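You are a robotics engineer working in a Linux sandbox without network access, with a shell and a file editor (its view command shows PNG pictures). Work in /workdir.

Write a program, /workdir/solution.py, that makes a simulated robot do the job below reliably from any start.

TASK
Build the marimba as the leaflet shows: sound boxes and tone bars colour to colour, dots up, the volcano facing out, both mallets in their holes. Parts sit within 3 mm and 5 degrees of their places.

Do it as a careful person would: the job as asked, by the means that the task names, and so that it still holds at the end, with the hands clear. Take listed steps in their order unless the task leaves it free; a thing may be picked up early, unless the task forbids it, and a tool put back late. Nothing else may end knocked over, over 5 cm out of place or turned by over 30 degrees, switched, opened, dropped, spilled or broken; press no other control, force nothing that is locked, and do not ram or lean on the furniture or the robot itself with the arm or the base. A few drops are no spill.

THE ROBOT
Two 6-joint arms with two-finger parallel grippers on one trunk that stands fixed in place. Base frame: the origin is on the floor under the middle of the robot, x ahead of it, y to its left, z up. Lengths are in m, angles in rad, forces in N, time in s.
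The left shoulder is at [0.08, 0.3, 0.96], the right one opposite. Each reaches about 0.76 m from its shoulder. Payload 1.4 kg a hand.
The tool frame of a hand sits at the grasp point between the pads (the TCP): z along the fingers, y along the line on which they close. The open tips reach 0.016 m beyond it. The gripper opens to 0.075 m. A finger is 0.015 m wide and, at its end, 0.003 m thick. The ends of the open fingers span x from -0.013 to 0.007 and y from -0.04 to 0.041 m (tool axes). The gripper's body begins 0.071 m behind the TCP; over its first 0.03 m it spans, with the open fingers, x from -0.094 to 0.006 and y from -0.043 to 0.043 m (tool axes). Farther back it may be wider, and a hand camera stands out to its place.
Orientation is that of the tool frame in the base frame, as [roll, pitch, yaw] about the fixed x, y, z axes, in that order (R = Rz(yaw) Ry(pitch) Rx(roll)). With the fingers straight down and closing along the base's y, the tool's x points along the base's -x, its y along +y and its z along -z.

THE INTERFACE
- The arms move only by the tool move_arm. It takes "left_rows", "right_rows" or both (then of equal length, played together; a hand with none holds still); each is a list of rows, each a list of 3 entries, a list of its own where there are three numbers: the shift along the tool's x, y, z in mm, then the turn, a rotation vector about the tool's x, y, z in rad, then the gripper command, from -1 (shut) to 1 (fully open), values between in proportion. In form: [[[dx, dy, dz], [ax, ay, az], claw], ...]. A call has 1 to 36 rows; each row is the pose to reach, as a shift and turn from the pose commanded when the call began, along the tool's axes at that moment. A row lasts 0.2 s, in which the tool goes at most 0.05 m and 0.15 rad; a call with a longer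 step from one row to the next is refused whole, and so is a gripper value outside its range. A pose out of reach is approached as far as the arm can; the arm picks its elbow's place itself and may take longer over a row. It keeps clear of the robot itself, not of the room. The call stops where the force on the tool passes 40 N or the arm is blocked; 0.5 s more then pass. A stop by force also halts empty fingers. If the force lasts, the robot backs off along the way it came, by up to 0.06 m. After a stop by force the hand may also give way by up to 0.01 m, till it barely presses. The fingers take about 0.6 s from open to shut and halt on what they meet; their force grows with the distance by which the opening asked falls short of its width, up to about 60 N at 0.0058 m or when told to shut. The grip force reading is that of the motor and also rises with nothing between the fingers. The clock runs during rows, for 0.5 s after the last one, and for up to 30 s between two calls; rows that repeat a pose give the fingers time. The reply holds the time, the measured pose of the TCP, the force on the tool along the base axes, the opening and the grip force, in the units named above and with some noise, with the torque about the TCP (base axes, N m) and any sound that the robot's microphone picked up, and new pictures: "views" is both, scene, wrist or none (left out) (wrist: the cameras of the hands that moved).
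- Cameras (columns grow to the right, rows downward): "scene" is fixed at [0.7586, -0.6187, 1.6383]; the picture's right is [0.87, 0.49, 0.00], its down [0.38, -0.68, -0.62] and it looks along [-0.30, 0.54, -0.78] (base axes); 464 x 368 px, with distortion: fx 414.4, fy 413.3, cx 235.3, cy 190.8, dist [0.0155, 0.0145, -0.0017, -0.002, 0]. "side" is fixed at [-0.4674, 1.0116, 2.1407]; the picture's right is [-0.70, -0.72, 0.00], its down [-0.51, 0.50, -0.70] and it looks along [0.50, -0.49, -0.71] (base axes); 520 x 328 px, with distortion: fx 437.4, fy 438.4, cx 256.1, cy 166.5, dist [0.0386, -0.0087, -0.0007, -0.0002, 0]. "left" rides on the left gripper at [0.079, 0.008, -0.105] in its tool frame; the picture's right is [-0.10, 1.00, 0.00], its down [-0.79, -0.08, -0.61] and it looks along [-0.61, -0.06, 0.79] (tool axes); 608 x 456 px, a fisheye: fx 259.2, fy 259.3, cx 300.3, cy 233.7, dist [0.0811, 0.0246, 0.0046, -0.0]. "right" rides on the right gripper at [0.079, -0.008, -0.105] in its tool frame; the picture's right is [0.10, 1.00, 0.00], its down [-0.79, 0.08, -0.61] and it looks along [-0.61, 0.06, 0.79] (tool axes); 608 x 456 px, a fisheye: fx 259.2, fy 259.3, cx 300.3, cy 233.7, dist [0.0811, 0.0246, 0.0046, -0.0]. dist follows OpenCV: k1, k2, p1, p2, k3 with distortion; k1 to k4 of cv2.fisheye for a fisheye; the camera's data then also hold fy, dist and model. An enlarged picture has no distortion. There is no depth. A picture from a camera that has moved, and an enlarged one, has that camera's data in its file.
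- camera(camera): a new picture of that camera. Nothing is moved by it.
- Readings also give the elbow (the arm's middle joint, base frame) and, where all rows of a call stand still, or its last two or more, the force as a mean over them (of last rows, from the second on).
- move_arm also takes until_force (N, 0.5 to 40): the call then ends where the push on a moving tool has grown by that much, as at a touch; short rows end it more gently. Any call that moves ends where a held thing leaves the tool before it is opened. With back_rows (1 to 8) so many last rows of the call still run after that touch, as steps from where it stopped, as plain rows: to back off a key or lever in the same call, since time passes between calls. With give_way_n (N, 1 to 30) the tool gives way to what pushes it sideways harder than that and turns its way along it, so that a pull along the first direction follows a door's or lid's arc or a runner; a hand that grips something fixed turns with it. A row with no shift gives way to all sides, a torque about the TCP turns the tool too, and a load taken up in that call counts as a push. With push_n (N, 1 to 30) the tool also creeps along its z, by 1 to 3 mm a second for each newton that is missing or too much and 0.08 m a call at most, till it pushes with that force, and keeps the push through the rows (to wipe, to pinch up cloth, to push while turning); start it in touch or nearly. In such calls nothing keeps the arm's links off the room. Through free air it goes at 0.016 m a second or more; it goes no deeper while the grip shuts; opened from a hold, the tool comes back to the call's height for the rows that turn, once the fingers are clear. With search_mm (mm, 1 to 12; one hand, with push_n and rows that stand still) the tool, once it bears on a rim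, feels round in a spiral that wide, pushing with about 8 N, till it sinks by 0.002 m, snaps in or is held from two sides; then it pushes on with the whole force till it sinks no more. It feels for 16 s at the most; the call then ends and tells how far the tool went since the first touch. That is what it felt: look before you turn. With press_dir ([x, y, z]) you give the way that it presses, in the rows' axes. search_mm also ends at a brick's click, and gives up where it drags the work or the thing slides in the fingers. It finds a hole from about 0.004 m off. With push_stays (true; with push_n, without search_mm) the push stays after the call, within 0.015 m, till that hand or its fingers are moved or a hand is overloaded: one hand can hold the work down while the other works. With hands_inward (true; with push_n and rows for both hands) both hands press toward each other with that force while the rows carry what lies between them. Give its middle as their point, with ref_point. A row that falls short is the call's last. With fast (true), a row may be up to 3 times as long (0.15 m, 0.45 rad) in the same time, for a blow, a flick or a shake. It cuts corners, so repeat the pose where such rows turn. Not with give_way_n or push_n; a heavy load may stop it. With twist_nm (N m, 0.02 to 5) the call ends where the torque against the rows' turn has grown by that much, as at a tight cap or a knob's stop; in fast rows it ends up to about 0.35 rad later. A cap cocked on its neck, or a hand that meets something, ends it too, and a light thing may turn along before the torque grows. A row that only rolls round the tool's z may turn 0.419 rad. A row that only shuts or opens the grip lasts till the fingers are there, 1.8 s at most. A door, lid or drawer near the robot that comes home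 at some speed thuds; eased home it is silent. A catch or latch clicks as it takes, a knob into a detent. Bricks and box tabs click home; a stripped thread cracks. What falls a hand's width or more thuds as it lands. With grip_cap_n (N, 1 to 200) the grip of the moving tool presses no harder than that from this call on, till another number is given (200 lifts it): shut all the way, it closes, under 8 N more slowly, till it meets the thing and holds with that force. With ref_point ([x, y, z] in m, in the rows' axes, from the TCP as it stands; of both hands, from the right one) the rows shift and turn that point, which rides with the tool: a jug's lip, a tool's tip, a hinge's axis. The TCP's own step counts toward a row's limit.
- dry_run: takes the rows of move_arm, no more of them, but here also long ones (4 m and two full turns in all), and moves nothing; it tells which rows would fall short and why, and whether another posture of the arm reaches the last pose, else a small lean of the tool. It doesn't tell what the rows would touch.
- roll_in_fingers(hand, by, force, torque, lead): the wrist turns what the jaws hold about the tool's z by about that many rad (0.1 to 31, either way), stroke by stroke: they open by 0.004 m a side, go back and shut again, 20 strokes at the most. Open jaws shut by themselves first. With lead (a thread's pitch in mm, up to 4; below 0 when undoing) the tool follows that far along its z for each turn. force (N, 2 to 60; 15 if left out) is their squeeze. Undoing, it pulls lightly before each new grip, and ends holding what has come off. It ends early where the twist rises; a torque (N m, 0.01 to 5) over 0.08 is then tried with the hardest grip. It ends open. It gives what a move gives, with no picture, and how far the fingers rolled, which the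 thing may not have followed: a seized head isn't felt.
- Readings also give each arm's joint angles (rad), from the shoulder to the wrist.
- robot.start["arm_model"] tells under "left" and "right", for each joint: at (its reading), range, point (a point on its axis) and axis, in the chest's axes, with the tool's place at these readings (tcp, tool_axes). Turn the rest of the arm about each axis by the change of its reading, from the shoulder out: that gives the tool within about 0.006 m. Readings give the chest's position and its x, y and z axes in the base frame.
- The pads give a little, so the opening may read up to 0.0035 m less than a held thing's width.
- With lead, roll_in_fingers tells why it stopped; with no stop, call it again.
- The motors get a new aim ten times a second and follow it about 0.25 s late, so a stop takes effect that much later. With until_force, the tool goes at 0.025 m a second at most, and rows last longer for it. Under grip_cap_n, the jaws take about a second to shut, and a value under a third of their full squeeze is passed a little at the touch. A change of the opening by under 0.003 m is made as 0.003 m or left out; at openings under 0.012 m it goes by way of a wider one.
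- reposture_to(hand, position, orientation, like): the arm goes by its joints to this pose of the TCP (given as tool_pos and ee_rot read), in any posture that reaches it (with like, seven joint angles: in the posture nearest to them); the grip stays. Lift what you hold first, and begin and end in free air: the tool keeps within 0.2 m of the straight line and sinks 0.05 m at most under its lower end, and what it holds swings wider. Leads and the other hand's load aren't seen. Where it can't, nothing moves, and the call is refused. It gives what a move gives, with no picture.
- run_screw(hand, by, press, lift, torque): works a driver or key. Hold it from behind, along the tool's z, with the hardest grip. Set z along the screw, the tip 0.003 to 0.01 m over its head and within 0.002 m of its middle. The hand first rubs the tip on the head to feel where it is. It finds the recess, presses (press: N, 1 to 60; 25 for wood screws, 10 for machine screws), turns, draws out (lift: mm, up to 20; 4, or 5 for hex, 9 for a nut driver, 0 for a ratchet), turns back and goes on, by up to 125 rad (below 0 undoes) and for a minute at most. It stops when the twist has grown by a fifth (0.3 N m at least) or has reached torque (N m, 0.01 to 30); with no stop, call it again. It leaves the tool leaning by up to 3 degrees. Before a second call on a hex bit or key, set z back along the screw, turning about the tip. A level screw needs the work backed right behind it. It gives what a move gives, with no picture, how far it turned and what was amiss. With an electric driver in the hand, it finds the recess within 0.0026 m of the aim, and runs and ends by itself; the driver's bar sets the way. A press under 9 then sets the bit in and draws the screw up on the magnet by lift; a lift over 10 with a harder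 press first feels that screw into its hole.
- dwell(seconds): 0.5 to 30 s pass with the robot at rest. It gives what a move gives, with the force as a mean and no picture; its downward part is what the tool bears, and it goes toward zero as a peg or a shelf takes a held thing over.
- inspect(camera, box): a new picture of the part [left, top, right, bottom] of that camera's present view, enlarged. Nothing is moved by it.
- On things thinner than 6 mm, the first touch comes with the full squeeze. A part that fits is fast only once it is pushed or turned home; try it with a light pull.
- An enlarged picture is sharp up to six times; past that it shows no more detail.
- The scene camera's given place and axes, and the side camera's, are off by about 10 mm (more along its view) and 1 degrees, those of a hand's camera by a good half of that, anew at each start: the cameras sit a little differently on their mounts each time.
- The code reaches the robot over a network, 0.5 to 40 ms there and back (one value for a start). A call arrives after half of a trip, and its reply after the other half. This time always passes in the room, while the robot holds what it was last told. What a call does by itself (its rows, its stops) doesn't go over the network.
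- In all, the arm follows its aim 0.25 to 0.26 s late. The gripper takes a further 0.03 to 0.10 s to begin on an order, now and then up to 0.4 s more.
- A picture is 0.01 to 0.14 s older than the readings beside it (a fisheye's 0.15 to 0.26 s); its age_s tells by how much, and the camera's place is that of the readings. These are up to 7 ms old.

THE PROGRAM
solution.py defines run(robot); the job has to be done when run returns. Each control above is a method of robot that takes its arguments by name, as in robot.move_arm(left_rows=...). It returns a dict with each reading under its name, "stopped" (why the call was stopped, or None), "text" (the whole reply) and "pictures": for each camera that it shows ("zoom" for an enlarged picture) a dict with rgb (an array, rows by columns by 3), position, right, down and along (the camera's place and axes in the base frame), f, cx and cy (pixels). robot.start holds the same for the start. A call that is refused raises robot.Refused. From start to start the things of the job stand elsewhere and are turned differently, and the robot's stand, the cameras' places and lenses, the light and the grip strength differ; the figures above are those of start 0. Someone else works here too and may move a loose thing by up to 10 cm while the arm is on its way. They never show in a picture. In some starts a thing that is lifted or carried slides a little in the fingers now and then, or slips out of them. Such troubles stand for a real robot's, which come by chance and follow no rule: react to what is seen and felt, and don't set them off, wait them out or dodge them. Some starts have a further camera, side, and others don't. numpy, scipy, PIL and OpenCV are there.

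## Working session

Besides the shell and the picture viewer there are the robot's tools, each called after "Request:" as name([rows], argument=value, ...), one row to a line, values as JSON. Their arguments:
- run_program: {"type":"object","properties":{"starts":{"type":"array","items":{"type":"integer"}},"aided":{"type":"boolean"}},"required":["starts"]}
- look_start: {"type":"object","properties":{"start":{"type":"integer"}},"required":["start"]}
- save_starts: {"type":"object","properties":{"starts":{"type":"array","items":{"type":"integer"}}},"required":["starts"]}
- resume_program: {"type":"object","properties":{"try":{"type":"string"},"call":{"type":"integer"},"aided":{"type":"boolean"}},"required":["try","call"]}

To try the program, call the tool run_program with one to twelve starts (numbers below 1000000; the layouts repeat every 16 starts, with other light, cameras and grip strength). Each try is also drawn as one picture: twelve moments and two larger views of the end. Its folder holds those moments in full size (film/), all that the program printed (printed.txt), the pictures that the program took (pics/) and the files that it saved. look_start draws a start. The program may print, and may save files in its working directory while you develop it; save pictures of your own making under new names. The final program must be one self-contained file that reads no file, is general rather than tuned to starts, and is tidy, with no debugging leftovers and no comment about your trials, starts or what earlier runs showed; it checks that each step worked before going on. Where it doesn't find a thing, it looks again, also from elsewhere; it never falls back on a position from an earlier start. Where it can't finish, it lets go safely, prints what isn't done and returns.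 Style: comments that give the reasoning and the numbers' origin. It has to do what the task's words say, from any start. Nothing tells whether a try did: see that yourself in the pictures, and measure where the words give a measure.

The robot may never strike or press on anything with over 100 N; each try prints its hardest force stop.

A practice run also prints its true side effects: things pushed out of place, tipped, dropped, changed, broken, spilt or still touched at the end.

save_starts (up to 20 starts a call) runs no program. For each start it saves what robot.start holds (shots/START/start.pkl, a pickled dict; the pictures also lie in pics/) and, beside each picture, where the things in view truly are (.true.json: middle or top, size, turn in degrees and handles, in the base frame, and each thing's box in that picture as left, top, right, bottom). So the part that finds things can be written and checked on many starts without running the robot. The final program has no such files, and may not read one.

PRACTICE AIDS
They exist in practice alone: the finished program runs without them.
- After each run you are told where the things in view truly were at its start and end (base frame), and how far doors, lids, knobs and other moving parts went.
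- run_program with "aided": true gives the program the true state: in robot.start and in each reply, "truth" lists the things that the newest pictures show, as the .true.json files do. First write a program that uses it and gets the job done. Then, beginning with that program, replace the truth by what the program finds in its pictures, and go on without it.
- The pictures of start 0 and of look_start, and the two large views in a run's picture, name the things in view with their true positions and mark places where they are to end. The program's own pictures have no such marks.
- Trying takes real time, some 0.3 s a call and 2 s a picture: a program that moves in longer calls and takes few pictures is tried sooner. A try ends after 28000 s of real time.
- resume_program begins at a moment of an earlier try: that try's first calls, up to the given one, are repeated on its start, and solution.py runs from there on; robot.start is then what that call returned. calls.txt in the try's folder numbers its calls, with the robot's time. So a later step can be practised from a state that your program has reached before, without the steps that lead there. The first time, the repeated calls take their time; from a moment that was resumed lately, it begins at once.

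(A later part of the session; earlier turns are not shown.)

```bash
cd /workdir; cat src/e_arm.py
```

```text
# ======================================================================================
# The arms: kinematics, a model of their errors, and moves that allow for joint friction
# ======================================================================================

# Link lengths and joint ranges (less a reserve for the friction allowance) from the robot's arm_model.
UPPER_ARM, FOREARM, ELBOW_KINK = 0.264, np.hypot(0.245, 0.06), np.arctan2(0.06, 0.245)
WRIST_LINK, WRIST_TO_TCP = 0.074, np.array([0.044, 0, 0.1663])
FINGERS_DOWN = np.diag([-1.0, 1.0, -1.0])
LOWEST = np.array([-1.7, -1.45, 0.46, -1.49, 0.27, -2.01])
HIGHEST = np.array([1.7, 1.98, 2.75, 1.49, 2.87, 2.01])
FULL_OPENING = 0.075

# How far each joint stays behind its aim (friction over stiffness), and each link behind its motor.
FRICTION, FRICTION_BY_LOAD = np.array([0.007, 0.011, 0.019, 0.023, 0.016, 0.014]), np.array([0, 0.0018, 0, 0, 0, 0])
DROOP = np.array([0, 0.0004, 0.0006, 0, 0, 0])
BACKLASH = np.array([0.0028, 0.0011, 0.0007, 0.0015, 0.0024, 0.0026])
# Friction at rest is a third higher than in motion, which makes for a least step of each joint.
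LEAST_STEP, JOINT_SETS = np.array([0.003, 0.012, 0.011, 0.007, 0.004, 0.006]), grid(*[(0, 1)] * 6)
STIFFNESS = np.array([80, 80, 80, 10, 10, 10])      # N m / rad, from the force readings against the lag
MOST_PUSH = 19                                      # N; much more, and the soft wrist lags so far that it counts as blocked

# The unknowns of an arm and their spread: the pose of its base, the joints' zeros, their sag
# per N m, the backlash, the camera's seat, and a remainder that changes as the joints move.
BASE, ZERO, SAG, LASH, SEAT, REST = (slice(k, k + 6) for k in range(0, 36, 6))
USUAL_ERRORS = np.concatenate([[0, 0, -0.002, 0, -0.013, 0], [0, 0, 0.007, 0, 0, 0], [0, 0.001, 0.0007, 0.005, 0.002, 0],
                               BACKLASH, [0.001, 0.0024, -0.0028, 0, 0, 0], np.zeros(6)])
ERROR_SPREAD = np.concatenate([[0.02, 0.02, 0.003, 0.007, 0.009, 0.015], [0.01, 0.009, 0.01, 0.033, 0.025, 0.03],
                               [1e-6, 0.0007, 0.0012, 0.004, 0.004, 0.002], [0.0004] * 6,
                               [0.004, 0.004, 0.009, 0.008, 0.008, 0.008], [0.0008] * 3 + [0.0015] * 3])


def chain(side, q):
    """A point on each joint's axis, the axes and the tool's pose. side: 1 right, -1 left."""
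    q = np.asarray(q, float)
    pan = rz(side * q[..., 0])
    foot = np.broadcast_to([0.06, -0.3 * side, 0.96], q.shape[:-1] + (3,))
    shoulder = foot + 0.02 * pan[..., 0]
    elbow = shoulder + UPPER_ARM * (pan @ ry(q[..., 1]))[..., 2]
    wrist = elbow + FOREARM * (pan @ ry(q[..., 1] + q[..., 2] - ELBOW_KINK))[..., 2]
    link = pan @ ry(q[..., 1:4].sum(-1) - np.pi)
    knuckle = wrist - WRIST_LINK * link[..., 2]
    R = link @ rx(side * (np.pi / 2 - q[..., 4])) @ rz(-side * q[..., 5]) @ FINGERS_DOWN
    axes = [side * pan[..., 2], pan[..., 1], pan[..., 1], pan[..., 1], -side * link[..., 0], side * R[..., 2]]
    return (np.stack([foot, shoulder, elbow, wrist, knuckle, knuckle], -2), np.stack(axes, -2),
            pose(R, knuckle + R @ WRIST_TO_TCP))


def joints_for(side, T):
    """The joint angles for tool poses, elbow up. Out of reach the elbow comes out straight."""
    R = T[..., :3, :3]
    knuckle = T[..., :3, 3] - R @ WRIST_TO_TCP - [0.06, -0.3 * side, 0.96]
    pan = np.arctan2(knuckle[..., 1], knuckle[..., 0])
    M = rz(-pan) @ R @ FINGERS_DOWN
    pitch = np.arctan2(M[..., 0, 2], M[..., 2, 2])
    out = norm(knuckle[..., :2]) - 0.02 + WRIST_LINK * np.sin(pitch)
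    high = knuckle[..., 2] + WRIST_LINK * np.cos(pitch)
    bend = np.arccos(np.clip((out ** 2 + high ** 2 - UPPER_ARM ** 2 - FOREARM ** 2) / (2 * UPPER_ARM * FOREARM), -1, 1))
    lean = np.arctan2(out, high) - np.arctan2(FOREARM * np.sin(bend), UPPER_ARM + FOREARM * np.cos(bend))
    return np.stack([side * pan, lean, bend + ELBOW_KINK, pitch + np.pi - lean - bend - ELBOW_KINK,
                     np.pi / 2 + side * np.arcsin(np.clip(M[..., 1, 2], -1, 1)),
                     -side * np.arctan2(M[..., 1, 0], M[..., 1, 1])], -1)


def weight_on_joints(side, q):
    """Torques of gravity (N m), for rough link masses: they only scale the sag."""
    points, axes, tool = chain(side, q)
    centres = np.concatenate([(points[..., 1:5, :] + points[..., 2:, :]) / 2,
                              spot(tool, (-0.035, 0, -0.1))[..., None, :]], -2)
    pulls = np.array([12.8, 9.8, 4.4, 3.9, 6.9]) * (np.arange(5) >= np.arange(6)[:, None] - 1)
    levers = pulls @ centres - pulls.sum(1)[:, None] * points
    return (np.cross(levers, -UP) * axes).sum(-1)


LINKS = FINGERS + [HAND, WRIST, FOREARM_LINK, UPPER_LINK]


def hand_poses(tool, opening):
    half = np.multiply.outer(opening, (0, 0.5, 0))
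    return [tool @ shift(-half), tool @ shift(half), tool]


def link_poses(side, q, opening):
    points, _, tool = chain(side, q)
    pan, pitches = rz(side * q[..., 0]), np.cumsum(q[..., 1:4], -1)
    return [*hand_poses(tool, opening),
            pose(pan @ ry(pitches[..., 2] - np.pi), points[..., 4, :]),
            pose(pan @ ry(pitches[..., 1]), points[..., 2, :]), pose(pan @ ry(pitches[..., 0]), points[..., 1, :])]


def twist_pose(twist):
    return pose(rexp(twist[3:]), twist[:3])


def twist_between(A, B):
    """Shift and turn, in the base's axes, that take pose A to pose B."""
    return np.concatenate([B[:3, 3] - A[:3, 3], rlog(B[:3, :3] @ A[:3, :3].T)])


def read_pose(reply, name):
    return pose(Rotation.from_euler("xyz", reply[name + "_ee_rot"]).as_matrix(), reply[name + "_tool_pos"])


class Setback(Exception):
    """A step didn't go as planned; the message says how."""


class Arm:
    """Joint angles called q are those that the links truly have; `motors` are those read."""

    def __init__(self, robot, name):
        self.robot, self.name, self.side = robot, name, 1 if name == "right" else -1
        self.errors, self.doubt = USUAL_ERRORS.copy(), np.diag(ERROR_SPREAD ** 2)
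        self.mount = inv(read_pose(robot.start, name)) @ camera_pose(robot.start["pictures"][name])
        self.held, self.hold, self.mishaps, self.last_seen, self.gain = None, None, 0, np.zeros(6), None
        self.lash, self.push, self.motors, self.adrift = np.zeros(6), np.zeros(6), None, False
        self.read(robot.start)
        self.aim, self.opening, self.trail = self.motors.copy(), min(self.width, FULL_OPENING), [self.q]

    def read(self, reply):
        """The angles come rounded to 0.001 rad; the finer reading of the TCP's place refines them."""
        motors = np.array(reply[self.name + "_joint angles"])[[0, 1, 3, 4, 5, 6]]
        points, axes, tool = chain(self.side, motors)
        slope = np.cross(axes, tool[:3, 3] - points)
        motors += slope @ np.linalg.solve(slope.T @ slope + 0.03 * np.eye(3), reply[self.name + "_tool_pos"] - tool[:3, 3])
        if self.motors is not None:
            self.lash = np.clip(self.lash + (motors - self.motors) / BACKLASH, -1, 1)
        self.motors, self.width = motors, reply[self.name + "_width"]
        self.carry_along()

    def carry_along(self):
        if self.held:
            self.held.T = self.tool @ self.hold

    # ---- where the links truly are

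    def base(self, errors):
        foot = shift((0.06, -0.3 * self.side, 0.96))
        return foot @ twist_pose(errors[BASE]) @ inv(foot)

    def give(self, q, lash, errors):
        return errors[ZERO] + errors[REST] + errors[SAG] * weight_on_joints(self.side, q) - errors[LASH] * lash

    @property
    def q(self):
        return self.motors + self.give(self.motors, self.lash, self.errors)

    @property
    def tool(self):
        return self.tool_at(self.q)

    @property
    def lens(self):
        """The camera's pose in the tool's frame."""
        return self.mount @ twist_pose(self.errors[SEAT])

    @property
    def lowest(self):
        return np.maximum(LOWEST + self.errors[ZERO], LOWEST - [1, 1, 0, 1, 1, 1])

    @property
    def highest(self):
        return HIGHEST + self.errors[ZERO]

    @property
    def load(self):
        return self.held and (self.held.shape, self.hold)

    def tool_at(self, q):
        return self.base(self.errors) @ chain(self.side, q)[2]

    def solve(self, T):
        """Joint angles for true tool poses, and how far (rad) they keep inside the joints' ranges."""
        q = joints_for(self.side, inv(self.base(self.errors)) @ T)
        return q, np.minimum(q - self.lowest, self.highest - q).min(-1)

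    def links(self, q, opening):
        base = self.base(self.errors)
        return [Thing("robot", shape, base @ T) for shape, T in zip(LINKS, link_poses(self.side, q, opening))]

    def expect(self, view, on_hand=False):
        """The freedom of a view of this arm's camera: against the room, or else against the hand."""
        motors, lash, _ = view.postures[self.name]
        keeps = np.ones(36)
        keeps[REST] = np.exp(-norm(motors - self.last_seen) / 0.15)
        self.errors, self.last_seen = self.errors * keeps, motors
        self.doubt = self.doubt * np.outer(keeps, keeps) + np.diag((1 - keeps ** 2) * ERROR_SPREAD ** 2)

        def camera(errors):
            own = self.errors if on_hand else errors
            tool = self.base(own) @ chain(self.side, motors + self.give(motors, lash, own))[2]
            return tool @ self.mount @ twist_pose(errors[SEAT])

        now = camera(self.errors)
        slope = np.transpose([twist_between(now, camera(self.errors + 1e-5 * change)) for change in np.eye(36)]) / 1e-5
        basis = np.linalg.cholesky(slope @ self.doubt @ slope.T + np.diag([0.0002] * 3 + [0.0006] * 3) ** 2)
        self.gain = self.doubt @ slope.T @ np.linalg.inv(basis).T
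        return basis

    def learn(self, moved, covariance):
        """Kalman's update, from how a fit moved the view within the freedom that expect gave."""
        self.errors = self.errors + self.gain @ moved
        self.doubt = self.doubt - self.gain @ (np.eye(6) - covariance) @ self.gain.T

    # ---- moving

    def send(self, aims, opening=None):
        """Play the motors' aims as rows, split where a row or a call would be too long.
        The jaws change only after a third of the way, when they have left the last tight place."""
        poses, last, before = [], self.aim, self.opening
        self.opening = before if opening is None else float(np.clip(opening, 0, FULL_OPENING))
        for aim in aims:
            far, turn = gap(*chain(self.side, [last, aim])[2])
            parts = int(max(far / 0.046, turn / 0.14)) + 1
            poses += [last + (aim - last) * (k + 1) / parts for k in range(parts)]
            last = aim
        claws = [2 * (before if k < len(poses) // 3 else self.opening) / FULL_OPENING - 1 for k in range(len(poses))]
        while poses:
            steps = inv(chain(self.side, self.aim)[2]) @ chain(self.side, poses[:36])[2]
            turns = rlog(steps[:, :3, :3])
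            count = leading(norm(turns) < 2.9)
            rows = [[(step[:3, 3] / MM).tolist(), turn.tolist(), claw] for step, turn, claw in zip(steps[:count], turns, claws)]
            try:
                reply = self.robot.move_arm(**{self.name + "_rows": rows})
            except self.robot.Refused as refusal:
                self.start_afresh()
                raise Setback(f"the {self.name} arm refused a move: {refusal}")
            self.aim, poses, claws = poses[count - 1], poses[count:], claws[count:]
            self.read(reply)
            short = gap(*chain(self.side, [self.aim, self.motors])[2])[0] if "out of reach" in reply["text"] else 0
            if reply["stopped"] or short or self.adrift:
                self.start_afresh()
            if reply["stopped"] or short > 0.025:
                raise Setback(f"the {self.name} arm was stopped: {reply['stopped'] or 'out of reach'}")

    def start_afresh(self):
        """Rows count from the last commanded pose, which is unknown after a stop or a row that fell short; so command
        the present one, less what a joint has been forced past its end. If that is refused, it is tried after the next move."""
        ends = np.array(self.robot.start["arm_model"][self.name]["range"])[[0, 1, 3, 4, 5, 6]]
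        self.aim, self.push, aim = self.motors, np.zeros(6), np.clip(self.motors, ends[:, 0] + 0.01, ends[:, 1] - 0.01)
        tool = chain(self.side, aim)[2]
        try:
            self.read(self.robot.reposture_to(hand=self.name, position=tool[:3, 3].tolist(), like=np.insert(aim, 2, 0).tolist(),
                                              orientation=Rotation.from_matrix(tool[:3, :3]).as_euler("xyz").tolist()))
            self.aim, self.adrift = aim, False
        except self.robot.Refused:
            self.adrift = True
        TRACE('afresh', self.name, self.adrift)

    def grip(self, opening):
        """The motors are let off meanwhile, so that the fingers can centre on what they meet."""
        self.send([self.motors] * 2, opening)

    def aim_for(self, q, push, share):
        weight = weight_on_joints(self.side, q)
        return (q - self.give(q, push, self.errors) - DROOP * weight
                + share * (FRICTION + FRICTION_BY_LOAD * np.abs(weight)) * push)

    def bracing(self, q, force):
        """How far the joints give when the fingertips exert a force."""
        joints, axes, tool = chain(self.side, q)
        return np.cross(axes, tool[..., None, :3, 3] - joints) @ force / STIFFNESS

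    def follow(self, path, opening=None, force=(0, 0, 0)):
        """Go through the joint angles of path, one a row. Each motor is aimed beyond its goal by most
        of its friction, the way it is going, so that it arrives just short and needn't turn back."""
        aims, last, aim, travel = [], self.q, self.motors, np.zeros(6)
        self.trail += list(path)
        for q in path:
            moving = np.abs(q - last) > LEAST_STEP / 3
            way = np.where(moving | (np.sign(q - last) == self.push), np.sign(q - last), 0)
            travel = np.where(way * travel < 0, 0, travel) + np.abs(way) * (q - last)
            aim = np.where(way, self.aim_for(q, way, 0.95), aim)
            self.push, last = np.where(way, way, self.push), np.where(way, q, last)
            aims.append(aim + self.bracing(q, force))
        self.send(aims + aims[-1:], opening)
        self.lash = np.where(np.abs(travel) > 0.02, np.sign(travel), self.lash)
        self.carry_along()

    def glide(self, goal, step=0.008, **options):
        """Go straight to a pose of the tool, ever slower at the end, or the joints would overshoot and stick."""
        far, turn = gap(self.tool, goal)
        far, left = max(far, 0.15 * turn, 2 * MM), np.append(0, np.cumsum(np.minimum(MM * 2.0 ** np.arange(99), step)))
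        left = left[:np.searchsorted(left, far) + 1]
        q = self.solve(blend(self.tool, goal, 1 - left[-2::-1] / left[-1]))[0]
        self.follow(np.clip(q, self.lowest - 0.04, self.highest + 0.02), **options)

    def creep(self, start, goal, stride, lag, step=0.008):
        """Glide in strides, so as not to press on for long; gives False as soon as the hand is held back by `lag`."""
        count = int(np.ceil(gap(start, goal)[0] / stride - 0.01))
        for T in blend(start, goal, np.linspace(0, 1, count + 1))[1:]:
            self.glide(T, step)
            TRACE('crept', (inv(T) @ self.tool)[:3, 3] * 1000)
            if gap(self.tool, T)[0] > lag:
                return False
        return True

    def settle(self, goal, points, within, loose=None, tries=3):
        """Bring some points of the tool's frame to where they are at the pose `goal`; gives the miss. A joint
        sticks until it is asked for a least step, so only those are moved that are worth it, and one that
        stayed stuck is pushed harder. A miss along `loose` (a direction) doesn't count."""
        weights, share = np.eye(3) - (0 if loose is None else np.outer(loose, loose)), np.ones(6)
        while True:
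            joints, axes, tool = chain(self.side, self.q)
            slope = np.cross(axes, carry(tool, points)[:, None] - joints) @ weights / np.sqrt(len(points))
            slope = np.vstack([np.hstack(slope).T, 0.02 * axes.T])
            misses = (carry(goal, points) - carry(self.tool, points)) @ weights
            wanted = np.append(misses / np.sqrt(len(points)), 0.02 * twist_between(self.tool, goal)[3:])
            steps = np.linalg.pinv(slope * JOINT_SETS[:, None]) @ wanted * JOINT_SETS
            scatter = np.maximum(0.35 * LEAST_STEP, LEAST_STEP - np.abs(steps)) * JOINT_SETS * norm(slope.T)
            step = steps[(norm(steps @ slope.T - wanted) ** 2 + norm(scatter) ** 2 + norm(steps * LEVERS / 8) ** 2).argmin()]
            if not tries or not step.any() or norm(misses).max() < within:
                return norm(misses).max()
            before, self.push, tries = self.motors, np.sign(step), tries - 1
            self.send([np.where(step, self.aim_for(self.q + part * step, self.push, share), before) for part in (0, 0.5, 1)])
            share = np.where(np.abs(self.motors - before) < 0.25 * np.abs(step), share + 0.17, 1)

    # Joints that start together don't keep step, so a narrow place is entered by a dip of as few as will do.

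    def dip_turn(self, goal, points, way):
        """The turn of one joint, or else two, for each metre that some points go down a way to the pose `goal`."""
        joints, axes, tool = chain(self.side, self.solve(goal)[0])
        slope = np.cross(axes, spot(tool, points.mean(0)) - joints) @ (np.eye(3) + 9 * np.outer(way, way))
        sets = JOINT_SETS[JOINT_SETS.sum(1) < 3]
        turns = -10 * way @ np.linalg.pinv(slope * sets[:, :, None])
        return turns[(norm(turns @ slope + 10 * way) + 0.3 * np.abs(turns) @ LEVERS + 0.35 * sets.sum(1)).argmin()]

    def before_dip(self, goal, points, height, way=UP):
        return self.tool_at(self.solve(goal)[0] - height * self.dip_turn(goal, points, way))

    def line_up(self, goal, points, height, way=UP):
        """Bring some points of the tool's frame to where a dip by `height` leads them to the pose `goal`."""
        ready = self.before_dip(goal, points, height, way)
        return self.settle(ready, points, 0.4 * MM, unit(spot(goal - ready, points.mean(0))))

    def dip(self, goal, points, beyond=0.0, way=UP):
        """Gives how far the points stay short."""
        def height():
            return spot(self.tool - goal, points.mean(0)) @ way + beyond

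        self.follow(np.linspace(self.q, self.q + height() * self.dip_turn(goal, points, way), 4)[1:])
        return height()

    def haul(self, move, press):
        """Push something over the table, or drag it while bearing down on it with `press` N, of which it takes 0.4 to slide.
        The force is corrected by how far the hand stays behind: it gives 6 mm for each newton.
        It ends early if the fingers ride up over the thing or, in a drag, sink off it, or if the robot halts the arm."""
        start, way, force, done, miss = self.tool, unit(move), press * (0.4 * unit(move) - UP), 0.0, np.zeros(3)
        with contextlib.suppress(Setback):
            if press:
                self.glide(shift(-3 * MM * UP) @ self.tool, force=-press * UP)
                start = self.tool
            for _ in range(int(norm(move) / 0.013) + 12):
                done = min(done + np.clip(0.022 - miss @ way, 0, 0.013), norm(move))
                goal = shift(done * way) @ start
                self.follow(np.linspace(self.q, self.solve(goal)[0], 4)[1:], force=force)
                miss = (goal - self.tool)[:3, 3]
                TRACE('haul', miss * 1000, force)
                force = force + 140 * miss * [1, 1, 0]
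                if (not -18 * MM < miss[2] < (8 if press else 22) * MM or norm(force) > MOST_PUSH
                        or done == norm(move) and miss @ way < 4 * MM):
                    break
        return (self.tool - start)[:3, 3] * [1, 1, 0]
```

```bash
cd /workdir; cat src/i_hands.py
```

```text
# ======================================================================================
# What the hands do: take a part, and put it somewhere
# ======================================================================================

# How much wider than a part the jaws may be to take it, and to let it go.
TAKING_SLACKS, LEAVING_SLACKS = MM * np.array([5, 8, 12, 18]), MM * np.array([4, 6, 9, 12])
FINGERTIPS = MM * np.array([[0, -15, 9], [0, 15, 9]])
EMPTY_JAWS = 3 * MM        # the thinnest parts are 8 mm, and the pads give by up to 3.5 mm
HOVER, LEANS = 6 * MM, np.array([0, -0.15, 0.15, -0.3, 0.3])


def tool_of(stop):
    return stop.pose @ stop.grasp.T[0] @ stop.grasp.lean[0]


def along(way, distance):
    return shift(way.direction * distance)


def leans_at(shape, T):
    """Only what lies loose can turn into line with leaning jaws; in a slot it would wedge."""
    return LEANS if spot(T, shape.middle)[2] < LYING else LEANS[:1]


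def stops_to_take(world, arm, thing, grasps, other=None):
    space = world.space(arm, [thing], other)
    return Stops(space, thing.shape, thing.T[None], grasps, TAKING_SLACKS, lifts=not world.holder(thing))


def take(world, thing, stop):
    TRACE('do', 'rake', thing, stop)
    world.park(world.other(stop.arm))
    stop = reach_round(world, thing, stop)
    arm, way = stop.arm, stop.loaded_way
    try:
        # With a part's own weight the hand stays behind by 10 mm at most.
        if not arm.creep(tool_of(stop), along(way, way.length) @ tool_of(stop), 55 * MM, 20 * MM, 0.012):
            raise Setback(f"the {thing.name} is stuck")
    except Setback:
        arm.grip(0)
        if arm.width > EMPTY_JAWS:
            arm.glide(tool_of(stop))
            let_go(arm, stop, stop.pose, 4 * MM)
            world.suspects.add(thing.name)
        raise
    check_hold(world, arm)


def let_go(arm, stop, T, doubt):
    """Open the jaws and leave by the stop's way; the part should come to rest at T."""
    arm.grip(stop.opening)
    arm.held.T, arm.held.doubt, arm.held = T, doubt, None
    arm.glide(along(stop.empty_way, stop.empty_way.length) @ arm.tool, 0.01)


def reach_round(world, thing, stop):
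    """Come in by the stop's way, looking afresh at each halt, and close the jaws."""
    arm, way, world.attempt = stop.arm, stop.empty_way, (thing, stop.grasp.T[0])
    world.travel(arm, arm.solve(along(way, way.length) @ tool_of(stop))[0], stop.opening)
    world.look(arm, [thing])
    planned, stop = stop, stops_to_take(world, arm, thing, stop.grasp).best()
    if not stop or thing.away_from(planned.pose) > 15 * MM:
        world.attempt = None
        raise Setback(f"from close by the {thing.name} lies otherwise")
    if stop.empty_way.direction @ way.direction < 0.99:
        world.travel(arm, arm.solve(along(stop.empty_way, stop.empty_way.length) @ tool_of(stop))[0], stop.opening)
    way = stop.empty_way
    top, hover = along(way, way.length) @ tool_of(stop), along(way, min(way.narrow + HOVER, way.length))
    try:
        if gap(arm.tool, hover @ tool_of(stop))[0] > 15 * MM:
            arm.glide(hover @ tool_of(stop), opening=stop.opening)
            world.look(arm, [thing])
            stop = stop._replace(pose=thing.T)
        tool = tool_of(stop)
        if stop.room < 0.7 * ROOMY or world.space(arm).brink(thing.centre) > 0.5:
            feel_in(world, thing, stop)
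        else:
            arm.settle(along(way, (arm.tool - tool)[:3, 3] @ way.direction) @ tool, FINGERTIPS, 2 * MM, way.direction)
            arm.glide(tool, opening=stop.opening)
        miss = arm.settle(tool, FINGERTIPS, 1.5 * MM, tries=2)
        TRACE('reached', arm, thing, stop, miss)
        if miss > 5 * MM:
            raise Setback(f"the fingers don't get round the {thing.name}")
        close_on(world, arm, thing, stop)
    except Setback:
        thing.doubt = 4 * MM
        world.suspects.add(thing.name)
        arm.grip(stop.opening)
        arm.glide(top)
        raise
    return stop


def feel_in(world, thing, stop):
    """Enter a tight or risky place: the jaws as wide as there is room for at the part's top, by a finely steered dip
    and then by short steps. A finger that lands on something holds the hand back; pressed on, it would sweep aside."""
    arm, way, tool, width = stop.arm, stop.empty_way, tool_of(stop), stop.grasp.width[0]
    backs = np.arange(0, way.length, MM)
    narrow_hands = hand_blocks(shift(np.outer(backs, way.direction)) @ tool, width - 4 * MM)
    left = max(backs[(clearance(narrow_hands, solid([thing]), MM) > 0).argmax()] - HOVER, 0)
    entry, openings = along(way, left) @ tool, np.minimum(stop.opening + MM * np.arange(0, 17, 4), FULL_OPENING)
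    rooms = world.space(arm, [thing]).room(np.tile(arm.solve(entry)[0], (len(openings), 1)), openings)
    arm.glide(arm.before_dip(entry, FINGERTIPS, 2 * HOVER, way.direction),
              opening=openings[np.minimum(rooms + MM, (openings - width) / 2).argmax()])
    arm.line_up(entry, FINGERTIPS, 2 * HOVER, way.direction)
    miss = arm.dip(entry, FINGERTIPS, way=way.direction)
    TRACE('dipped', round(miss * 1000, 1), round((arm.opening - width) * 1000), round((stop.opening - width) * 1000), round(left * 1000))
    if miss > 4.5 * MM:
        raise Setback(f"a finger has landed on or beside the {thing.name}")
    if arm.opening > stop.opening:
        arm.send([arm.aim], stop.opening)
    if not arm.creep(entry, tool, 12 * MM, 7 * MM, 0.004):
        raise Setback(f"the fingers don't get round the {thing.name}")


def close_on(world, arm, thing, stop):
    """The pads bring the part into line, so it can differ from the plan only in their plane.
    They give a little, and a part that has yet to turn into line reads wider. A round one that reads
    narrower is pinched off its middle, and would be squeezed out."""
    width, leaning = stop.grasp.width[0], gap(np.eye(4), stop.grasp.lean[0])[1]
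    off = twist_between(np.eye(4), inv(arm.tool) @ tool_of(stop)) * [1, 0, 1, 0, 1, 0]
    arm.grip(0)
    TRACE('closed', arm, thing, width)
    if not (-2.7 if thing.shape is MALLET else -4) * MM < arm.width - width < 2.5 * MM + 0.03 * leaning:
        raise Setback(f"the jaws don't hold the {thing.name} as planned")
    world.other(arm).held = None if world.holder(thing) else world.other(arm).held
    arm.held, arm.hold, arm.mishaps, thing.doubt = thing, twist_pose(off) @ inv(stop.grasp.T[0]), 0, 2 * MM
    arm.carry_along()
    world.seated.discard(thing.name)


def check_hold(world, arm, also=(), close_up=None):
    if arm.width < EMPTY_JAWS:
        raise Setback(f"the {arm.held.name} slipped out of the fingers")
    world.look(arm, [arm.held, *also], close_up)


def present_grasp(arm):
    return Grasps(inv(arm.hold)[None], [arm.width + 1.5 * MM], [0.0])


# Where a part may be let go, in the axes of the base that takes it: so little above its place that it only
# slides home. `entry` is how far above that place it enters what guides it.
Berth = collections.namedtuple("Berth", "base poses drops entry")
ALL_ROUND = np.arange(0, 360, 20)


def berth_at(base, places, entry, drops, turns):
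    number, drop, turn = grid(np.arange(len(places)), MM * np.array(drops), DEG * np.array(turns)).T
    return Berth(base, shift(np.outer(drop, UP)) @ np.array(places)[number.astype(int)] @ pose(rz(turn)), drop, entry * MM)


def berth_of(world, name):
    way_in = ((box_length(BOX_NAMES.index(name)) - 20, (3, 8, 15, 24, 34), (0, 180)) if name in BOX_NAMES else
              (PIN_TOP - RAIL, (2, 6, 10), (0, 180)) if name in BAR_NAMES else
              (DECK - MALLET_FOOT, (4, 16, 30), ALL_ROUND) if name in MALLET_NAMES else (DECK - SILL, (3, 12, 24), [0]))
    return berth_at(world["frame"], [SEATS[name]], *way_in)


def stops_to_put(world, arm, thing, grasps, other=None, berth=None):
    space, berth = world.space(arm, [thing], other), berth or berth_of(world, thing.name)
    return Stops(space, thing.shape, berth.base.T @ berth.poses, grasps, LEAVING_SLACKS, berth.drops / 0.02)


def put(world, arm, berth):
    """Bring the held part over its place, line it up by sight, lower it and let go."""
    thing, base, world.attempt = arm.held, berth.base, (arm.held, inv(arm.hold))
    world.park(world.other(arm))

    def plan():
        stop = stops_to_put(world, arm, thing, present_grasp(arm), berth=berth).best()
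        if not stop:
            raise Setback(f"the {thing.name} can't be put in as it lies in the hand")
        chosen = np.abs(base.T @ berth.poses - stop.pose).sum((1, 2)).argmin()
        return stop, berth.poses[chosen], berth.entry - berth.drops[chosen]

    def tool_over(height):
        return shift(height * UP) @ base.T @ goal @ inv(arm.hold)

    stop, goal, entry = plan()
    world.travel(arm, arm.solve(tool_over(stop.loaded_way.length))[0])
    check_hold(world, arm, [base])
    stop, goal, entry = plan()
    if gap(arm.tool, tool_over(stop.loaded_way.length))[0] > 20 * MM:
        world.travel(arm, arm.solve(tool_over(stop.loaded_way.length))[0])
    corners = carry(goal, thing.shape.hull)
    foot = thing.shape.hull[corners[:, 2] < corners[:, 2].min() + 0.5 * MM]
    foot = foot.mean(0) + 0.6 * (foot - foot.mean(0))
    for _ in range(4):
        arm.glide(tool_over(entry + HOVER + 2 * MM))
        for _ in range(3):
            check_hold(world, arm, [base], spot(thing.T, foot.mean(0)))
            before, miss = arm.tool, arm.line_up(tool_over(entry), carry(arm.hold, foot), HOVER)
            TRACE('lined', arm, thing, miss, gap(arm.tool, before)[0])
            if gap(arm.tool, before)[0] < 1.5 * MM:
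                break
        arm.dip(tool_over(entry), carry(arm.hold, foot), min(entry, 1.3 * HOVER))
        arm.creep(tool_over(max(entry - 1.3 * HOVER, 0)), tool_over(0), 30 * MM, 12 * MM)
        check_hold(world, arm, [base], thing.centre)
        off = carry(inv(base.T) @ thing.T, foot) - carry(goal, foot)
        TRACE('lowered', arm, thing, off)
        if off[:, 2].max() < min(entry / 2, 12 * MM) and norm(off[:, :2]).max() < 5 * MM:
            break
    else:
        arm.glide(tool_over(stop.loaded_way.length))
        raise Setback(f"the {thing.name} won't go in")
    let_go(arm, stop, shift(-(berth.entry - entry) * UP) @ base.T @ goal, 2 * MM)
    base.doubt = MM
    world.look(arm, [thing, base], thing.centre)


def put_home(world, arm):
    name = arm.held.name
    put(world, arm, berth_of(world, name))
    TRACE('put', world[name], world["frame"].T @ SEATS[name])
    if not world.is_home(name):
        raise Setback(f"the {name} hasn't gone home")
    world.seated.add(name)


def put_aside(world, arm):
    """On the table a mallet may roll out of reach, so it goes into a free hole of the rack if it can."""
    thing, rack = arm.held, world.things.get("rack")
    holes = [hole for hole in RACK_HOLES if rack and thing.shape is MALLET
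             and all(norm(other.centre - spot(rack.T @ hole, MALLET.middle)) > 0.04 for other in world.scene if other is not thing)]
    berth = holes and berth_at(rack, holes, RACK_TOP - RACK_FLOOR, (3, 12), ALL_ROUND)
    if berth and stops_to_put(world, arm, thing, present_grasp(arm), HOME, berth).best():
        TRACE('do', 'back', thing, None)
        put(world, arm, berth)
    else:
        lay_down(world, arm)


def lay_down(world, arm):
    """Lay the held part where the table is clear and it is easy to take again: on its flattest side, a bar dot up.
    If the hand can't get low enough for that, the part is stood on the table as it hangs in the hand, to topple."""
    thing, shape, grasp, space = arm.held, arm.held.shape, present_grasp(arm), world.space(arm, other=HOME)
    world.park(world.other(arm))
    lying = np.array([Rotation.align_vectors([-UP], [side])[0].as_matrix() for side in shape.sides])
    hanging = ry(DEG * np.arange(-60, 61, 20)) @ FINGERS_DOWN @ arm.hold[:3, :3]
    places = grid(np.arange(space.edge + 0.09, 0.62, 0.03), -arm.side * np.arange(0, 0.58, 0.03), [TABLE_TOP])
    for attitudes, drop in zip((lying, lying, lying, hanging, lying), MM * np.array([2, 12, 25, 3, 50])):
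        poses = pose((rz(np.arange(12) * 30 * DEG)[:, None] @ attitudes).reshape(-1, 3, 3)) @ shift(-shape.middle)
        poses[:, 2, 3] -= carry(poses, shape.hull)[..., 2].min(1)
        poses = (shift(places)[:, None] @ poses).reshape(-1, 4, 4)
        poses = poses[arm.solve(shift(0.02 * UP) @ poses @ grasp.T)[1] > 0]
        room, (x, y, z) = clearance(blocks_at(shape.blocks, poses), space.fixed, 0.05), spot(poses, shape.middle).T
        prices = (5 * (1 - room / 0.05) ** 2 + np.hypot(x - 0.4, np.abs(y) - 0.4) / 0.2 + (z - TABLE_TOP) / 0.004
                  + (shape in BARS) * 2 * (1 - poses[:, 2, 2]))
        stop = Stops(space, shape, shift(drop * UP) @ poses[room > 0.01], grasp, TAKING_SLACKS, prices[room > 0.01]).best()
        if stop:
            break
    else:
        raise Setback(f"there is no room to lay the {thing.name} down")
    world.travel(arm, arm.solve(along(stop.loaded_way, stop.loaded_way.length) @ tool_of(stop))[0])
    arm.glide(tool_of(stop))
    let_go(arm, stop, shift(-drop * UP) @ stop.pose, 4 * MM + drop / 4)
    world.look(arm, [thing], thing.centre)


# ---- from hand to hand

Meeting = collections.namedtuple("Meeting", "giver q grasp cost")


@functools.cache
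def offers(side):
    """Poses of the tool that an arm holds with ease in the space over the table that both arms reach."""
    rng, count = np.random.default_rng(0), 60000
    T = pose(Rotation.random(count, rng).as_matrix(), rng.uniform((0.25, -0.14, 0.88), (0.5, 0.14, 1.1), (count, 3)))
    q = joints_for(side, T)
    return T[(np.minimum(q - LOWEST, HIGHEST - q).min(-1) > 0.1) & (T[:, 2, 2] < 0)]


def crowding(grasp, others):
    """A price for how near two hands, their jaws a little open, come to each other on one part."""
    room = clearance(hand_blocks(others.T, others.width + 14 * MM), hand_blocks(grasp.T[0], grasp.width[0] + 10 * MM),
                     0.016, PADS[:HAND_BLOCKS])
    return np.where(room > 4 * MM, 2 * (1 - room / 0.016) ** 2, np.inf)


def meeting(world, giver, thing, given, taken):
    """Where an arm can hold out a part so that the other can take it, and both can draw back; low, in case it drops."""
    arms, tools = (giver, world.other(giver)), offers(giver.side)
    tools = np.array([tools, tools @ inv(given.T[0]) @ taken.T[0]])
    tools = tools[:, (arms[1].solve(tools[1])[1] > 0.04) & (tools[1, :, 2, 2] < 0.05)]
    solved = [arm.solve(np.array([own, own @ shift((0, 0, -0.05)), shift(0.025 * UP) @ own])) for arm, own in zip(arms, tools)]
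    spaces = [world.space(arm, [thing], HOME) for arm in arms]
    cost = ((tools[0, :, 2, 3] - 0.88) / 0.2 + spaces[0].peril(spot(tools[0] @ inv(given.T[0]), thing.shape.middle))
            + sum(np.where(margin.min(0) > 0.03, strain(q, margin).mean(0) + 0.25 * (q[0, :, 4] - HOME[4]) ** 2, np.inf)
                  for q, margin in solved))
    order = np.argsort(cost)[:min(np.isfinite(cost).sum(), 60)]
    if not len(order):
        return None
    (q, p), widths = (q[:2, order] for q, _ in solved), (given.width[0] + 10 * MM, taken.width[0] + 14 * MM)
    room = [space.room(k, width, 0.03) for space, own, width in zip(spaces, (q, p), widths) for k in own]
    room.append(spaces[0].load_room(q[0], (thing.shape, inv(given.T[0]))) * 2)
    blocks = [arm_blocks(arm, own[0], width) for arm, own, width in zip(arms, (q, p), widths)]
    room += [clearance(own[:, HAND_BLOCKS:], other, 0.03, PADS[HAND_BLOCKS:]) for own, other in (blocks, blocks[::-1])]
    room = np.min(room, 0)
    cost = np.where(room > 0.012, cost[order] + (1 - room / 0.03) ** 2, np.inf)
    return Meeting(giver, q[0, cost.argmin()], taken, cost.min()) if np.isfinite(cost.min()) else None


def hand_over(world, plan):
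    giver, taker, thing = plan.giver, world.other(plan.giver), plan.giver.held
    world.attempt = thing, plan.grasp.T[0]
    world.park(taker)
    world.travel(giver, plan.q)
    check_hold(world, giver)
    stop, opening = stops_to_take(world, taker, thing, plan.grasp).best(), giver.width + 12 * MM
    if not stop:
        raise Setback(f"the {taker.name} hand can't get at the {thing.name}")
    thing.doubt = 3 * MM
    reach_round(world, thing, stop)
    giver.grip(opening)
    way = world.space(giver, [thing]).way_out(giver.tool, opening, also=solid([thing]))
    giver.glide(along(way, way.length) @ giver.tool if way else giver.tool @ shift((0, 0, -0.04)), 0.01)
    world.park(giver)
    check_hold(world, taker)
```

```bash
cd /workdir; cat src/k_task.py
```

```text
# ======================================================================================
# The job
# ======================================================================================

# The leaflet's steps after the frame. Within a step the order is free.
STEPS = [BOX_NAMES[:4], BOX_NAMES[4:], ["panel"], BAR_NAMES[:4], BAR_NAMES[4:], MALLET_NAMES]
HANDOVER_PRICE, EASY_TAKING, FAIR_TAKING, FAIR_PRICE, EASY_NUDGE = 1.5, 2.8, 4.5, 9, 12
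# A build takes about 60 steps. Far beyond that, or after the same setback many times, it is given up.
MOST_STEPS, MOST_REPEATS = 220, 8

# How a part gets to its seat: the stop at which it is taken (None if it is in hand), and the handovers on the way.
Plan = collections.namedtuple("Plan", "cost start meetings")


def usable_grasps(world, thing):
    grasps = grasps_of(thing.shape)
    return Grasps(grasps.T, grasps.width, grasps.cost + world.shunning(thing, grasps.T))


def takings(world, arm, thing):
    return stops_to_take(world, arm, thing, usable_grasps(world, thing).leaning(leans_at(thing.shape, thing.T)), HOME)


def joined(stops):
    return Grasps(*(np.concatenate([getattr(stop.grasp, column) for stop in stops]) for column in ("T", "width", "cost", "number")))


def plan_for(world, thing):
    """The cheapest way to the seat: in one grasp, or from hand to hand once or twice. None if there is none."""
    holder, grasps = world.holder(thing), usable_grasps(world, thing)
    takes = {} if holder else {arm: takings(world, arm, thing) for arm in world.arms.values()}
    if not holder and not any(takes.values()):
        return None
    puts = {arm: stops_to_put(world, arm, thing, grasps, HOME) for arm in world.arms.values()}
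    plans = [Plan(np.inf, None, [])]
    if holder:
        held = present_grasp(holder)
        stop = stops_to_put(world, holder, thing, held, HOME).best()
        plans += [Plan(stop.cost + world.shunning(thing, held.T)[0], None, [])] if stop else []
    for arm, take_at in takes.items():
        both, i, j = np.intersect1d(take_at.grasps.number, puts[arm].grasps.number, return_indices=True)
        for k in assorted(grasps.T[both], take_at.cost[i] + puts[arm].cost[j] - grasps.cost[both], 20):
            if take_at[i[k]] and puts[arm][j[k]]:
                plans.append(Plan(take_at[i[k]].cost + puts[arm][j[k]].cost - grasps.cost[both[k]], take_at[i[k]], []))
    best = min(plans, key=lambda plan: plan.cost)
    if best.cost < HANDOVER_PRICE + 1:
        return best
    firsts = ([(holder, None, held, 0)] if holder else
              [(arm, stop, stop.grasp, stop.cost) for arm, stops in takes.items() for stop in stops.some(12)])
    lasts = {arm: stops.some(24) for arm, stops in puts.items()}
    middles, chains = grasps[assorted(grasps.T, grasps.cost, 90)], []
    onward = {arm: np.array([crowding(stop.grasp, middles) + stop.cost for stop in stops]) for arm, stops in lasts.items()}
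    for arm, start, grasp, cost in firsts:
        stops = lasts[world.other(arm)]
        for stop, price in zip(stops, crowding(grasp, joined(stops)) if stops else ()):
            chains.append((cost + HANDOVER_PRICE + price + stop.cost, arm, start, [grasp, stop.grasp]))
        if lasts[arm]:
            prices = cost + 2 * HANDOVER_PRICE + crowding(grasp, middles) + middles.cost + onward[arm]
            chains += [(prices[last, k], arm, start, [grasp, middles[[k]], lasts[arm][last].grasp])
                       for last, k in zip(*np.nonzero(prices <= np.sort(prices, None)[:60].max()))]
    known = {}
    for cost, arm, start, chain_ in sorted(chains, key=lambda entry: entry[0]):
        if cost + 0.6 >= best.cost or len(known) > (25 if np.isfinite(best.cost) else 150):
            break
        meetings = []
        for giver, given, taken in zip((arm, world.other(arm)), chain_, chain_[1:]):
            key = giver.name, given.number[0], taken.number[0], given is not chain_[0]
            if all(meetings) and key not in known:
                known[key] = meeting(world, giver, thing, given, taken)
            meetings.append(known.get(key))
        if all(meetings) and cost + sum(each.cost for each in meetings) < best.cost:
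            best = Plan(cost + sum(each.cost for each in meetings), start, meetings)
    return best if np.isfinite(best.cost) else None


def best_taking(world, thing):
    stops = [takings(world, arm, thing).best() for arm in world.arms.values()]
    return min(filter(None, stops), key=lambda stop: stop.cost, default=None)


def taking_price(world, thing):
    stop = best_taking(world, thing)
    return stop.cost if stop else np.inf


def seating_price(world, thing):
    stops = [stops_to_put(world, arm, thing, grasps_of(thing.shape), HOME).best() for arm in world.arms.values()]
    return min((stop.cost for stop in stops if stop), default=np.inf)


def do_best(options, dearest=np.inf):
    """Carry out the cheapest of some (price, action) if it is cheap enough; gives whether it was."""
    price, action = min(options, key=lambda option: option[0])
    TRACE('options', [round(option[0], 1) for option in options])
    if price < dearest:
        action()
    return price < dearest


class Job:
    def __init__(self, robot):
        self.world, self.first_poses, self.effort = World(robot), {}, 1

    def due(self):
        """The parts that are still to be fitted in the earliest step that has any."""
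        return next(filter(None, ([name for name in step if name not in self.world.seated] for step in STEPS)), [])

    def strayed(self, thing, poses):
        """How far furniture is from where it was first seen, as a share of the 5 cm or 30 degrees allowed."""
        first = self.first_poses.setdefault(thing.name, thing.T)
        turn = (poses @ inv(first))[..., :2, 0]
        return np.maximum(norm(spot(poses, thing.shape.middle) - spot(first, thing.shape.middle)) / 0.05,
                          np.abs(np.arctan2(turn[..., 1], turn[..., 0])) / (30 * DEG))

    def nudging(self, thing, aim, rounds, loads=None):
        """The price of nudging a thing, and a function that makes the first stroke."""
        price, plan = Nudges(self.world, thing, loads or dict.fromkeys(self.world.arms.values())).first(aim, rounds * self.effort)
        return price, lambda: nudge(self.world, thing, plan)

    def set_aside(self, thing):
        stop = best_taking(self.world, thing)
        if stop:
            TRACE('do', 'aside', thing, stop)
            take(self.world, thing, stop)
            lay_down(self.world, stop.arm)
        return bool(stop)

    # ---- ways to help a part that can't be fitted as matters stand

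    def freeing(self, thing, lead=None):
        """What to nudge so that a part becomes clearly easier to take, and the aim of that.
        It is the part itself, or the stand that it is in, unless something in the way is named."""
        world, limit = self.world, taking_price(self.world, thing) - 1.5
        if lead:
            prices, lure = hindrance_prices(world, lead, thing), out_of_line(lead, thing) if lead.shape is FRAME else no_lure
        else:
            lead = world["stand"] if "stand" in world.things and thing in world.group(world["stand"]) else thing
            prices, lure = grasp_prices(world, lead, thing.shape, thing.T[None], TAKING_SLACKS), ways_to_the_open(world, lead)

        def rough(poses):
            found = prices(poses)
            return np.where(found < limit, found, np.inf)

        def exact():
            price = taking_price(world, thing)
            return price if price < limit else np.inf

        def toll(poses):
            """Furniture that is moved far has to be moved back."""
            return 0 if lead is thing else np.clip(2 * self.strayed(lead, poses) - 1.4, 0, None) ** 0.5 * 2

        return lead, Aim(lambda poses: rough(poses) + toll(poses), lambda: exact() + toll(lead.T), lure)

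    def bring_seat_near(self, thing):
        world, frame, place = self.world, self.world["frame"], SEATS[thing.name][:3, 3]
        limit = seating_price(world, thing) - 1.5
        if limit < 2:
            return False
        prices = grasp_prices(world, frame, thing.shape, frame.T @ berth_of(world, thing.name).poses[[0, 1, -2, -1]], LEAVING_SLACKS)
        return do_best([self.nudging(frame, Aim(prices, lambda: seating_price(world, thing),
                                                lambda poses: shoulder_distance(spot(poses, place))), 3)])

    def clear_round(self, thing):
        """Take away a part that lies on it or hinders the grasp."""
        world = self.world
        near = [other for other in world.scene if other.name in PARTS and other is not thing and other.name not in world.seated
                and other.shape is not MALLET and distance(other, thing, 0.07) < 0.07]
        now, *freed = [grasp_prices(world, thing, thing.shape, thing.T[None], TAKING_SLACKS, without)(thing.T[None])[0]
                       for without in [[]] + [[other] for other in near]]
        on_top = [other.centre[2] > thing.centre[2] + 5 * MM and distance(other, thing, 4 * MM) < 4 * MM and lain_down(other) is None
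                  for other in near]
        return any((freed[k] < min(now - 1, 3) or on_top[k]) and self.set_aside(near[k]) for k in np.argsort(freed))

    def pushing_away(self, name, thing, surcharge):
        """The option of sliding the rack or the frame away from a part."""
        lead = self.world.things.get(name)
        if not lead or thing in self.world.group(lead) or distance(thing, lead, 0.2) > (0.19 if name == "frame" else 0.06):
            return []
        price, action = self.nudging(*self.freeing(thing, lead), 5 if name == "frame" else 3)
        return [(price + surcharge, action)]

    def raking(self, lead, aim):
        """The options of fetching a mallet as a rake. It is held by its head and bent toward the camera by
        about 40 degrees: so its stick can go steeply down behind the frame while the hand lies far over."""
        world, options = self.world, []
        mallets = [world[name] for name in MALLET_NAMES if name in world.things and name not in [*self.due(), *world.seated]]
        for arm, mallet in itertools.product(world.arms.values(), mallets):
            grasps = usable_grasps(world, mallet)
            x, _, z = inv(grasps.T)[:, :3, 3].T
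            stop = stops_to_take(world, arm, mallet, grasps[np.hypot(x - 0.12, z - 0.15) < 0.025], HOME).best()
            if stop and shoulder_distance(mallet.centre) > norm(mallet.centre[:2] - (0.06, -0.3 * arm.side)) - MM:
                price = self.nudging(lead, aim, 5, {arm: (MALLET, inv(stop.grasp.T[0]))})[0]
                options.append((price + stop.cost + 6, functools.partial(take, world, mallet, stop)))
        return options

    def make_way(self, things):
        """Do one thing toward one of some parts, if anything can be done. Plain remedies are taken at once;
        awkward ones are weighed against each other, and each that has been tried in vain gets dearer."""
        if any(self.bring_seat_near(thing) or self.clear_round(thing) for thing in things):
            return True
        aims = {}
        for thing in things:
            aims[thing] = self.freeing(thing)
            if do_best([self.nudging(*aims[thing], 4)], EASY_NUDGE):
                return True
        return any(do_best([self.nudging(*aims[thing], 12)] + self.raking(*aims[thing])
                           + self.pushing_away("rack", thing, 1.5) + self.pushing_away("frame", thing, 8)) for thing in things)

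    # ---- the course of the work

    def go_on_with(self, arm, due):
        """The next move for a hand that holds something: a part that is due, a rake, or one that was in the way."""
        world, thing = self.world, arm.held
        plan = thing.name in due and plan_for(world, thing)
        if thing.shape is MALLET and thing.name not in due and any(
                taking_price(world, world[name]) > EASY_TAKING and do_best([self.nudging(*self.freeing(world[name]), 5, {arm: arm.load})])
                for name in due):
            return
        TRACE('do', 'held', arm.held, plan)
        if not plan:
            put_aside(world, arm)
        elif plan.meetings:
            hand_over(world, plan.meetings[0])
        else:
            put_home(world, arm)

    def put_back(self, name):
        """Nudge the rack or the stand back if it has strayed."""
        thing = self.world.things.get(name)
        if not thing or self.strayed(thing, thing.T) < 0.8:
            return False
        aim = Aim(lambda poses: np.where(self.strayed(thing, poses) < 0.6, 2 * self.strayed(thing, poses), np.inf), lambda: 0.0,
                  lambda poses: 0.1 * self.strayed(thing, poses))
        return do_best([self.nudging(thing, aim, 6)])

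    def step(self):
        """One move toward the goal, chosen afresh from how things stand. Gives False when nothing is left to do."""
        world, due = self.world, [name for name in self.due() if name in self.world.things]
        for arm in world.arms.values():
            if arm.held:
                self.go_on_with(arm, due)
                return True
        if any(world.seated >= set(served) and self.put_back(name) for name, served in (("rack", BOX_NAMES), ("stand", ["panel"]))):
            return True
        plans = {}
        for name in due:
            plans[name] = plan_for(world, world[name])
            if plans[name] and (plans[name].cost < FAIR_PRICE or plans[name].start.cost < FAIR_TAKING):
                break
        else:
            if self.make_way([world[name] for name in due]):
                return True
        if not any(plans.values()):
            if due and not any(self.set_aside(world[name]) for name in due):
                # It is looked at again, and the search for nudges goes deeper.
                self.effort = min(self.effort + 1, 4)
                world.suspects.add(due[0])
                raise Setback(f"the {due[0]} can't be reached")
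            return bool(due)
        name = min(filter(plans.get, plans), key=lambda name: plans[name].cost)
        TRACE('do', 'take', world[name], plans[name])
        self.effort = 1
        take(world, world[name], plans[name].start)
        return True

    def recover(self):
        """After a setback: remember what failed, and settle what the hands still hold.
        A part that has failed three times as it lies in the hand is laid down, to be taken anew."""
        world, attempt = self.world, self.world.attempt
        world.failures += [attempt] if attempt else []
        world.attempt = None
        for arm in world.arms.values():
            if arm.held:
                arm.mishaps += bool(attempt) and attempt[0] is arm.held
                arm.grip(0)
                if arm.width < EMPTY_JAWS:
                    world.lose(arm)
            if arm.held and arm.held.name in world.suspects:
                world.has_slid(arm)
            world.back_out(arm)
        for arm in world.arms.values():
            if arm.held and arm.mishaps >= 3:
                lay_down(world, arm)

    def work(self):
        """Step after step, each from what is known by then. Looking round waits while a part is on its way
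        to its seat, unless the frame is in doubt; a part that was sought in vain waits till it is needed.
        It is done when a last look finds every part in its seat."""
        world, setbacks, upset = self.world, collections.Counter(), False
        for _ in range(MOST_STEPS):
            try:
                TRACE('step', self)
                if upset:
                    self.recover()
                upset, world.attempt = False, None
                due, unseen = set(self.due()), PARTS.keys() - world.things.keys()
                busy = any(arm.held and arm.held.name in due for arm in world.arms.values())
                doubts = [name for name in world.suspects if not world.holder(world.things.get(name, self))]
                if "frame" not in world.things:
                    world.take_stock(world.survey())
                elif "frame" in doubts or doubts and not busy:
                    world.review()
                elif not busy and (unseen - world.missed or due and due <= unseen):
                    world.review(everywhere=True)
                elif not self.step() and world.all_home():
                    return
            except Setback as setback:
                print(f"Setback: {setback}.")
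                TRACE('setback', setback)
                setbacks[str(setback)] += 1
                upset = True
                if setbacks[str(setback)] == MOST_REPEATS:
                    return

    def wind_up(self):
        """Empty the hands, take them clear and tell what is left."""
        for _ in range(4):
            try:
                self.recover()
                for arm in sorted(self.world.arms.values(), key=lambda arm: not arm.held):
                    if arm.held:
                        lay_down(self.world, arm)
                    self.world.park(arm)
                break
            except Setback as setback:
                print(f"Setback: {setback}.")
        left = [name for name in SEATS if name not in self.world.seated]
        print("Not fitted: " + ", ".join(left) + "." if left else "The marimba is built.")


def run(robot):
    job = Job(robot)
    job.work()
    job.wind_up()
```

```bash
cd /workdir; sed -n 395,425p runs/023_start86/calls.txt | cut -c1-400; grep -n "afresh" runs/023_start86/log.txt | head -20; cat runs/023_start86/printed.txt | head -60
```

```text
395 599.5 s move_arm
396 600.6 s move_arm
397 602.0 s move_arm
398 603.9 s move_arm
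399 603.9 s inspect
400 604.0 s inspect
401 604.0 s inspect
402 605.4 s move_arm
403 607.5 s move_arm
404 607.5 s inspect
405 607.6 s inspect
406 607.6 s inspect
407 614.9 s move_arm
408 615.6 s reposture_to
409 617.3 s move_arm
410 619.4 s move_arm
411 620.1 s reposture_to
412 621.9 s move_arm
413 621.9 s inspect
414 624.2 s move_arm
415 624.2 s inspect
416 627.8 s move_arm
417 628.5 s reposture_to
418 630.4 s move_arm
419 633.1 s move_arm
420 633.9 s reposture_to
421 635.4 s move_arm
422 637.7 s move_arm
423 649.0 s move_arm
424 649.0 s inspect
425 649.0 s inspect
46:[105 t168 r450] afresh left False
49:[110 t174 r457] afresh left False
211:[340 t539 r1059] afresh right False
228:[364 t568 r1114] afresh right False
239:[381 t587 r1152] afresh right False
254:[408 t616 r1205] afresh right False
257:[411 t620 r1210] afresh right False
266:[417 t628 r1221] afresh right False
269:[420 t634 r1227] afresh right False
284:[439 t668 r1269] afresh right False
295:[455 t684 r1300] afresh right False
321:[495 t756 r1411] afresh left False
324:[500 t763 r1419] afresh left False
360:[544 t841 r1660] afresh left False
373:[564 t866 r1704] afresh left False
423:[632 t971 r1906] afresh left False
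436:[652 t993 r1942] afresh left False
480:[704 t1055 r2050] afresh left False
511:[750 t1108 r2132] afresh right False
532:[775 t1161 r2205] afresh left False
The marimba is built.
1106 calls, real 3070s, in robot 2377s, cpu 353s, 505MB
```

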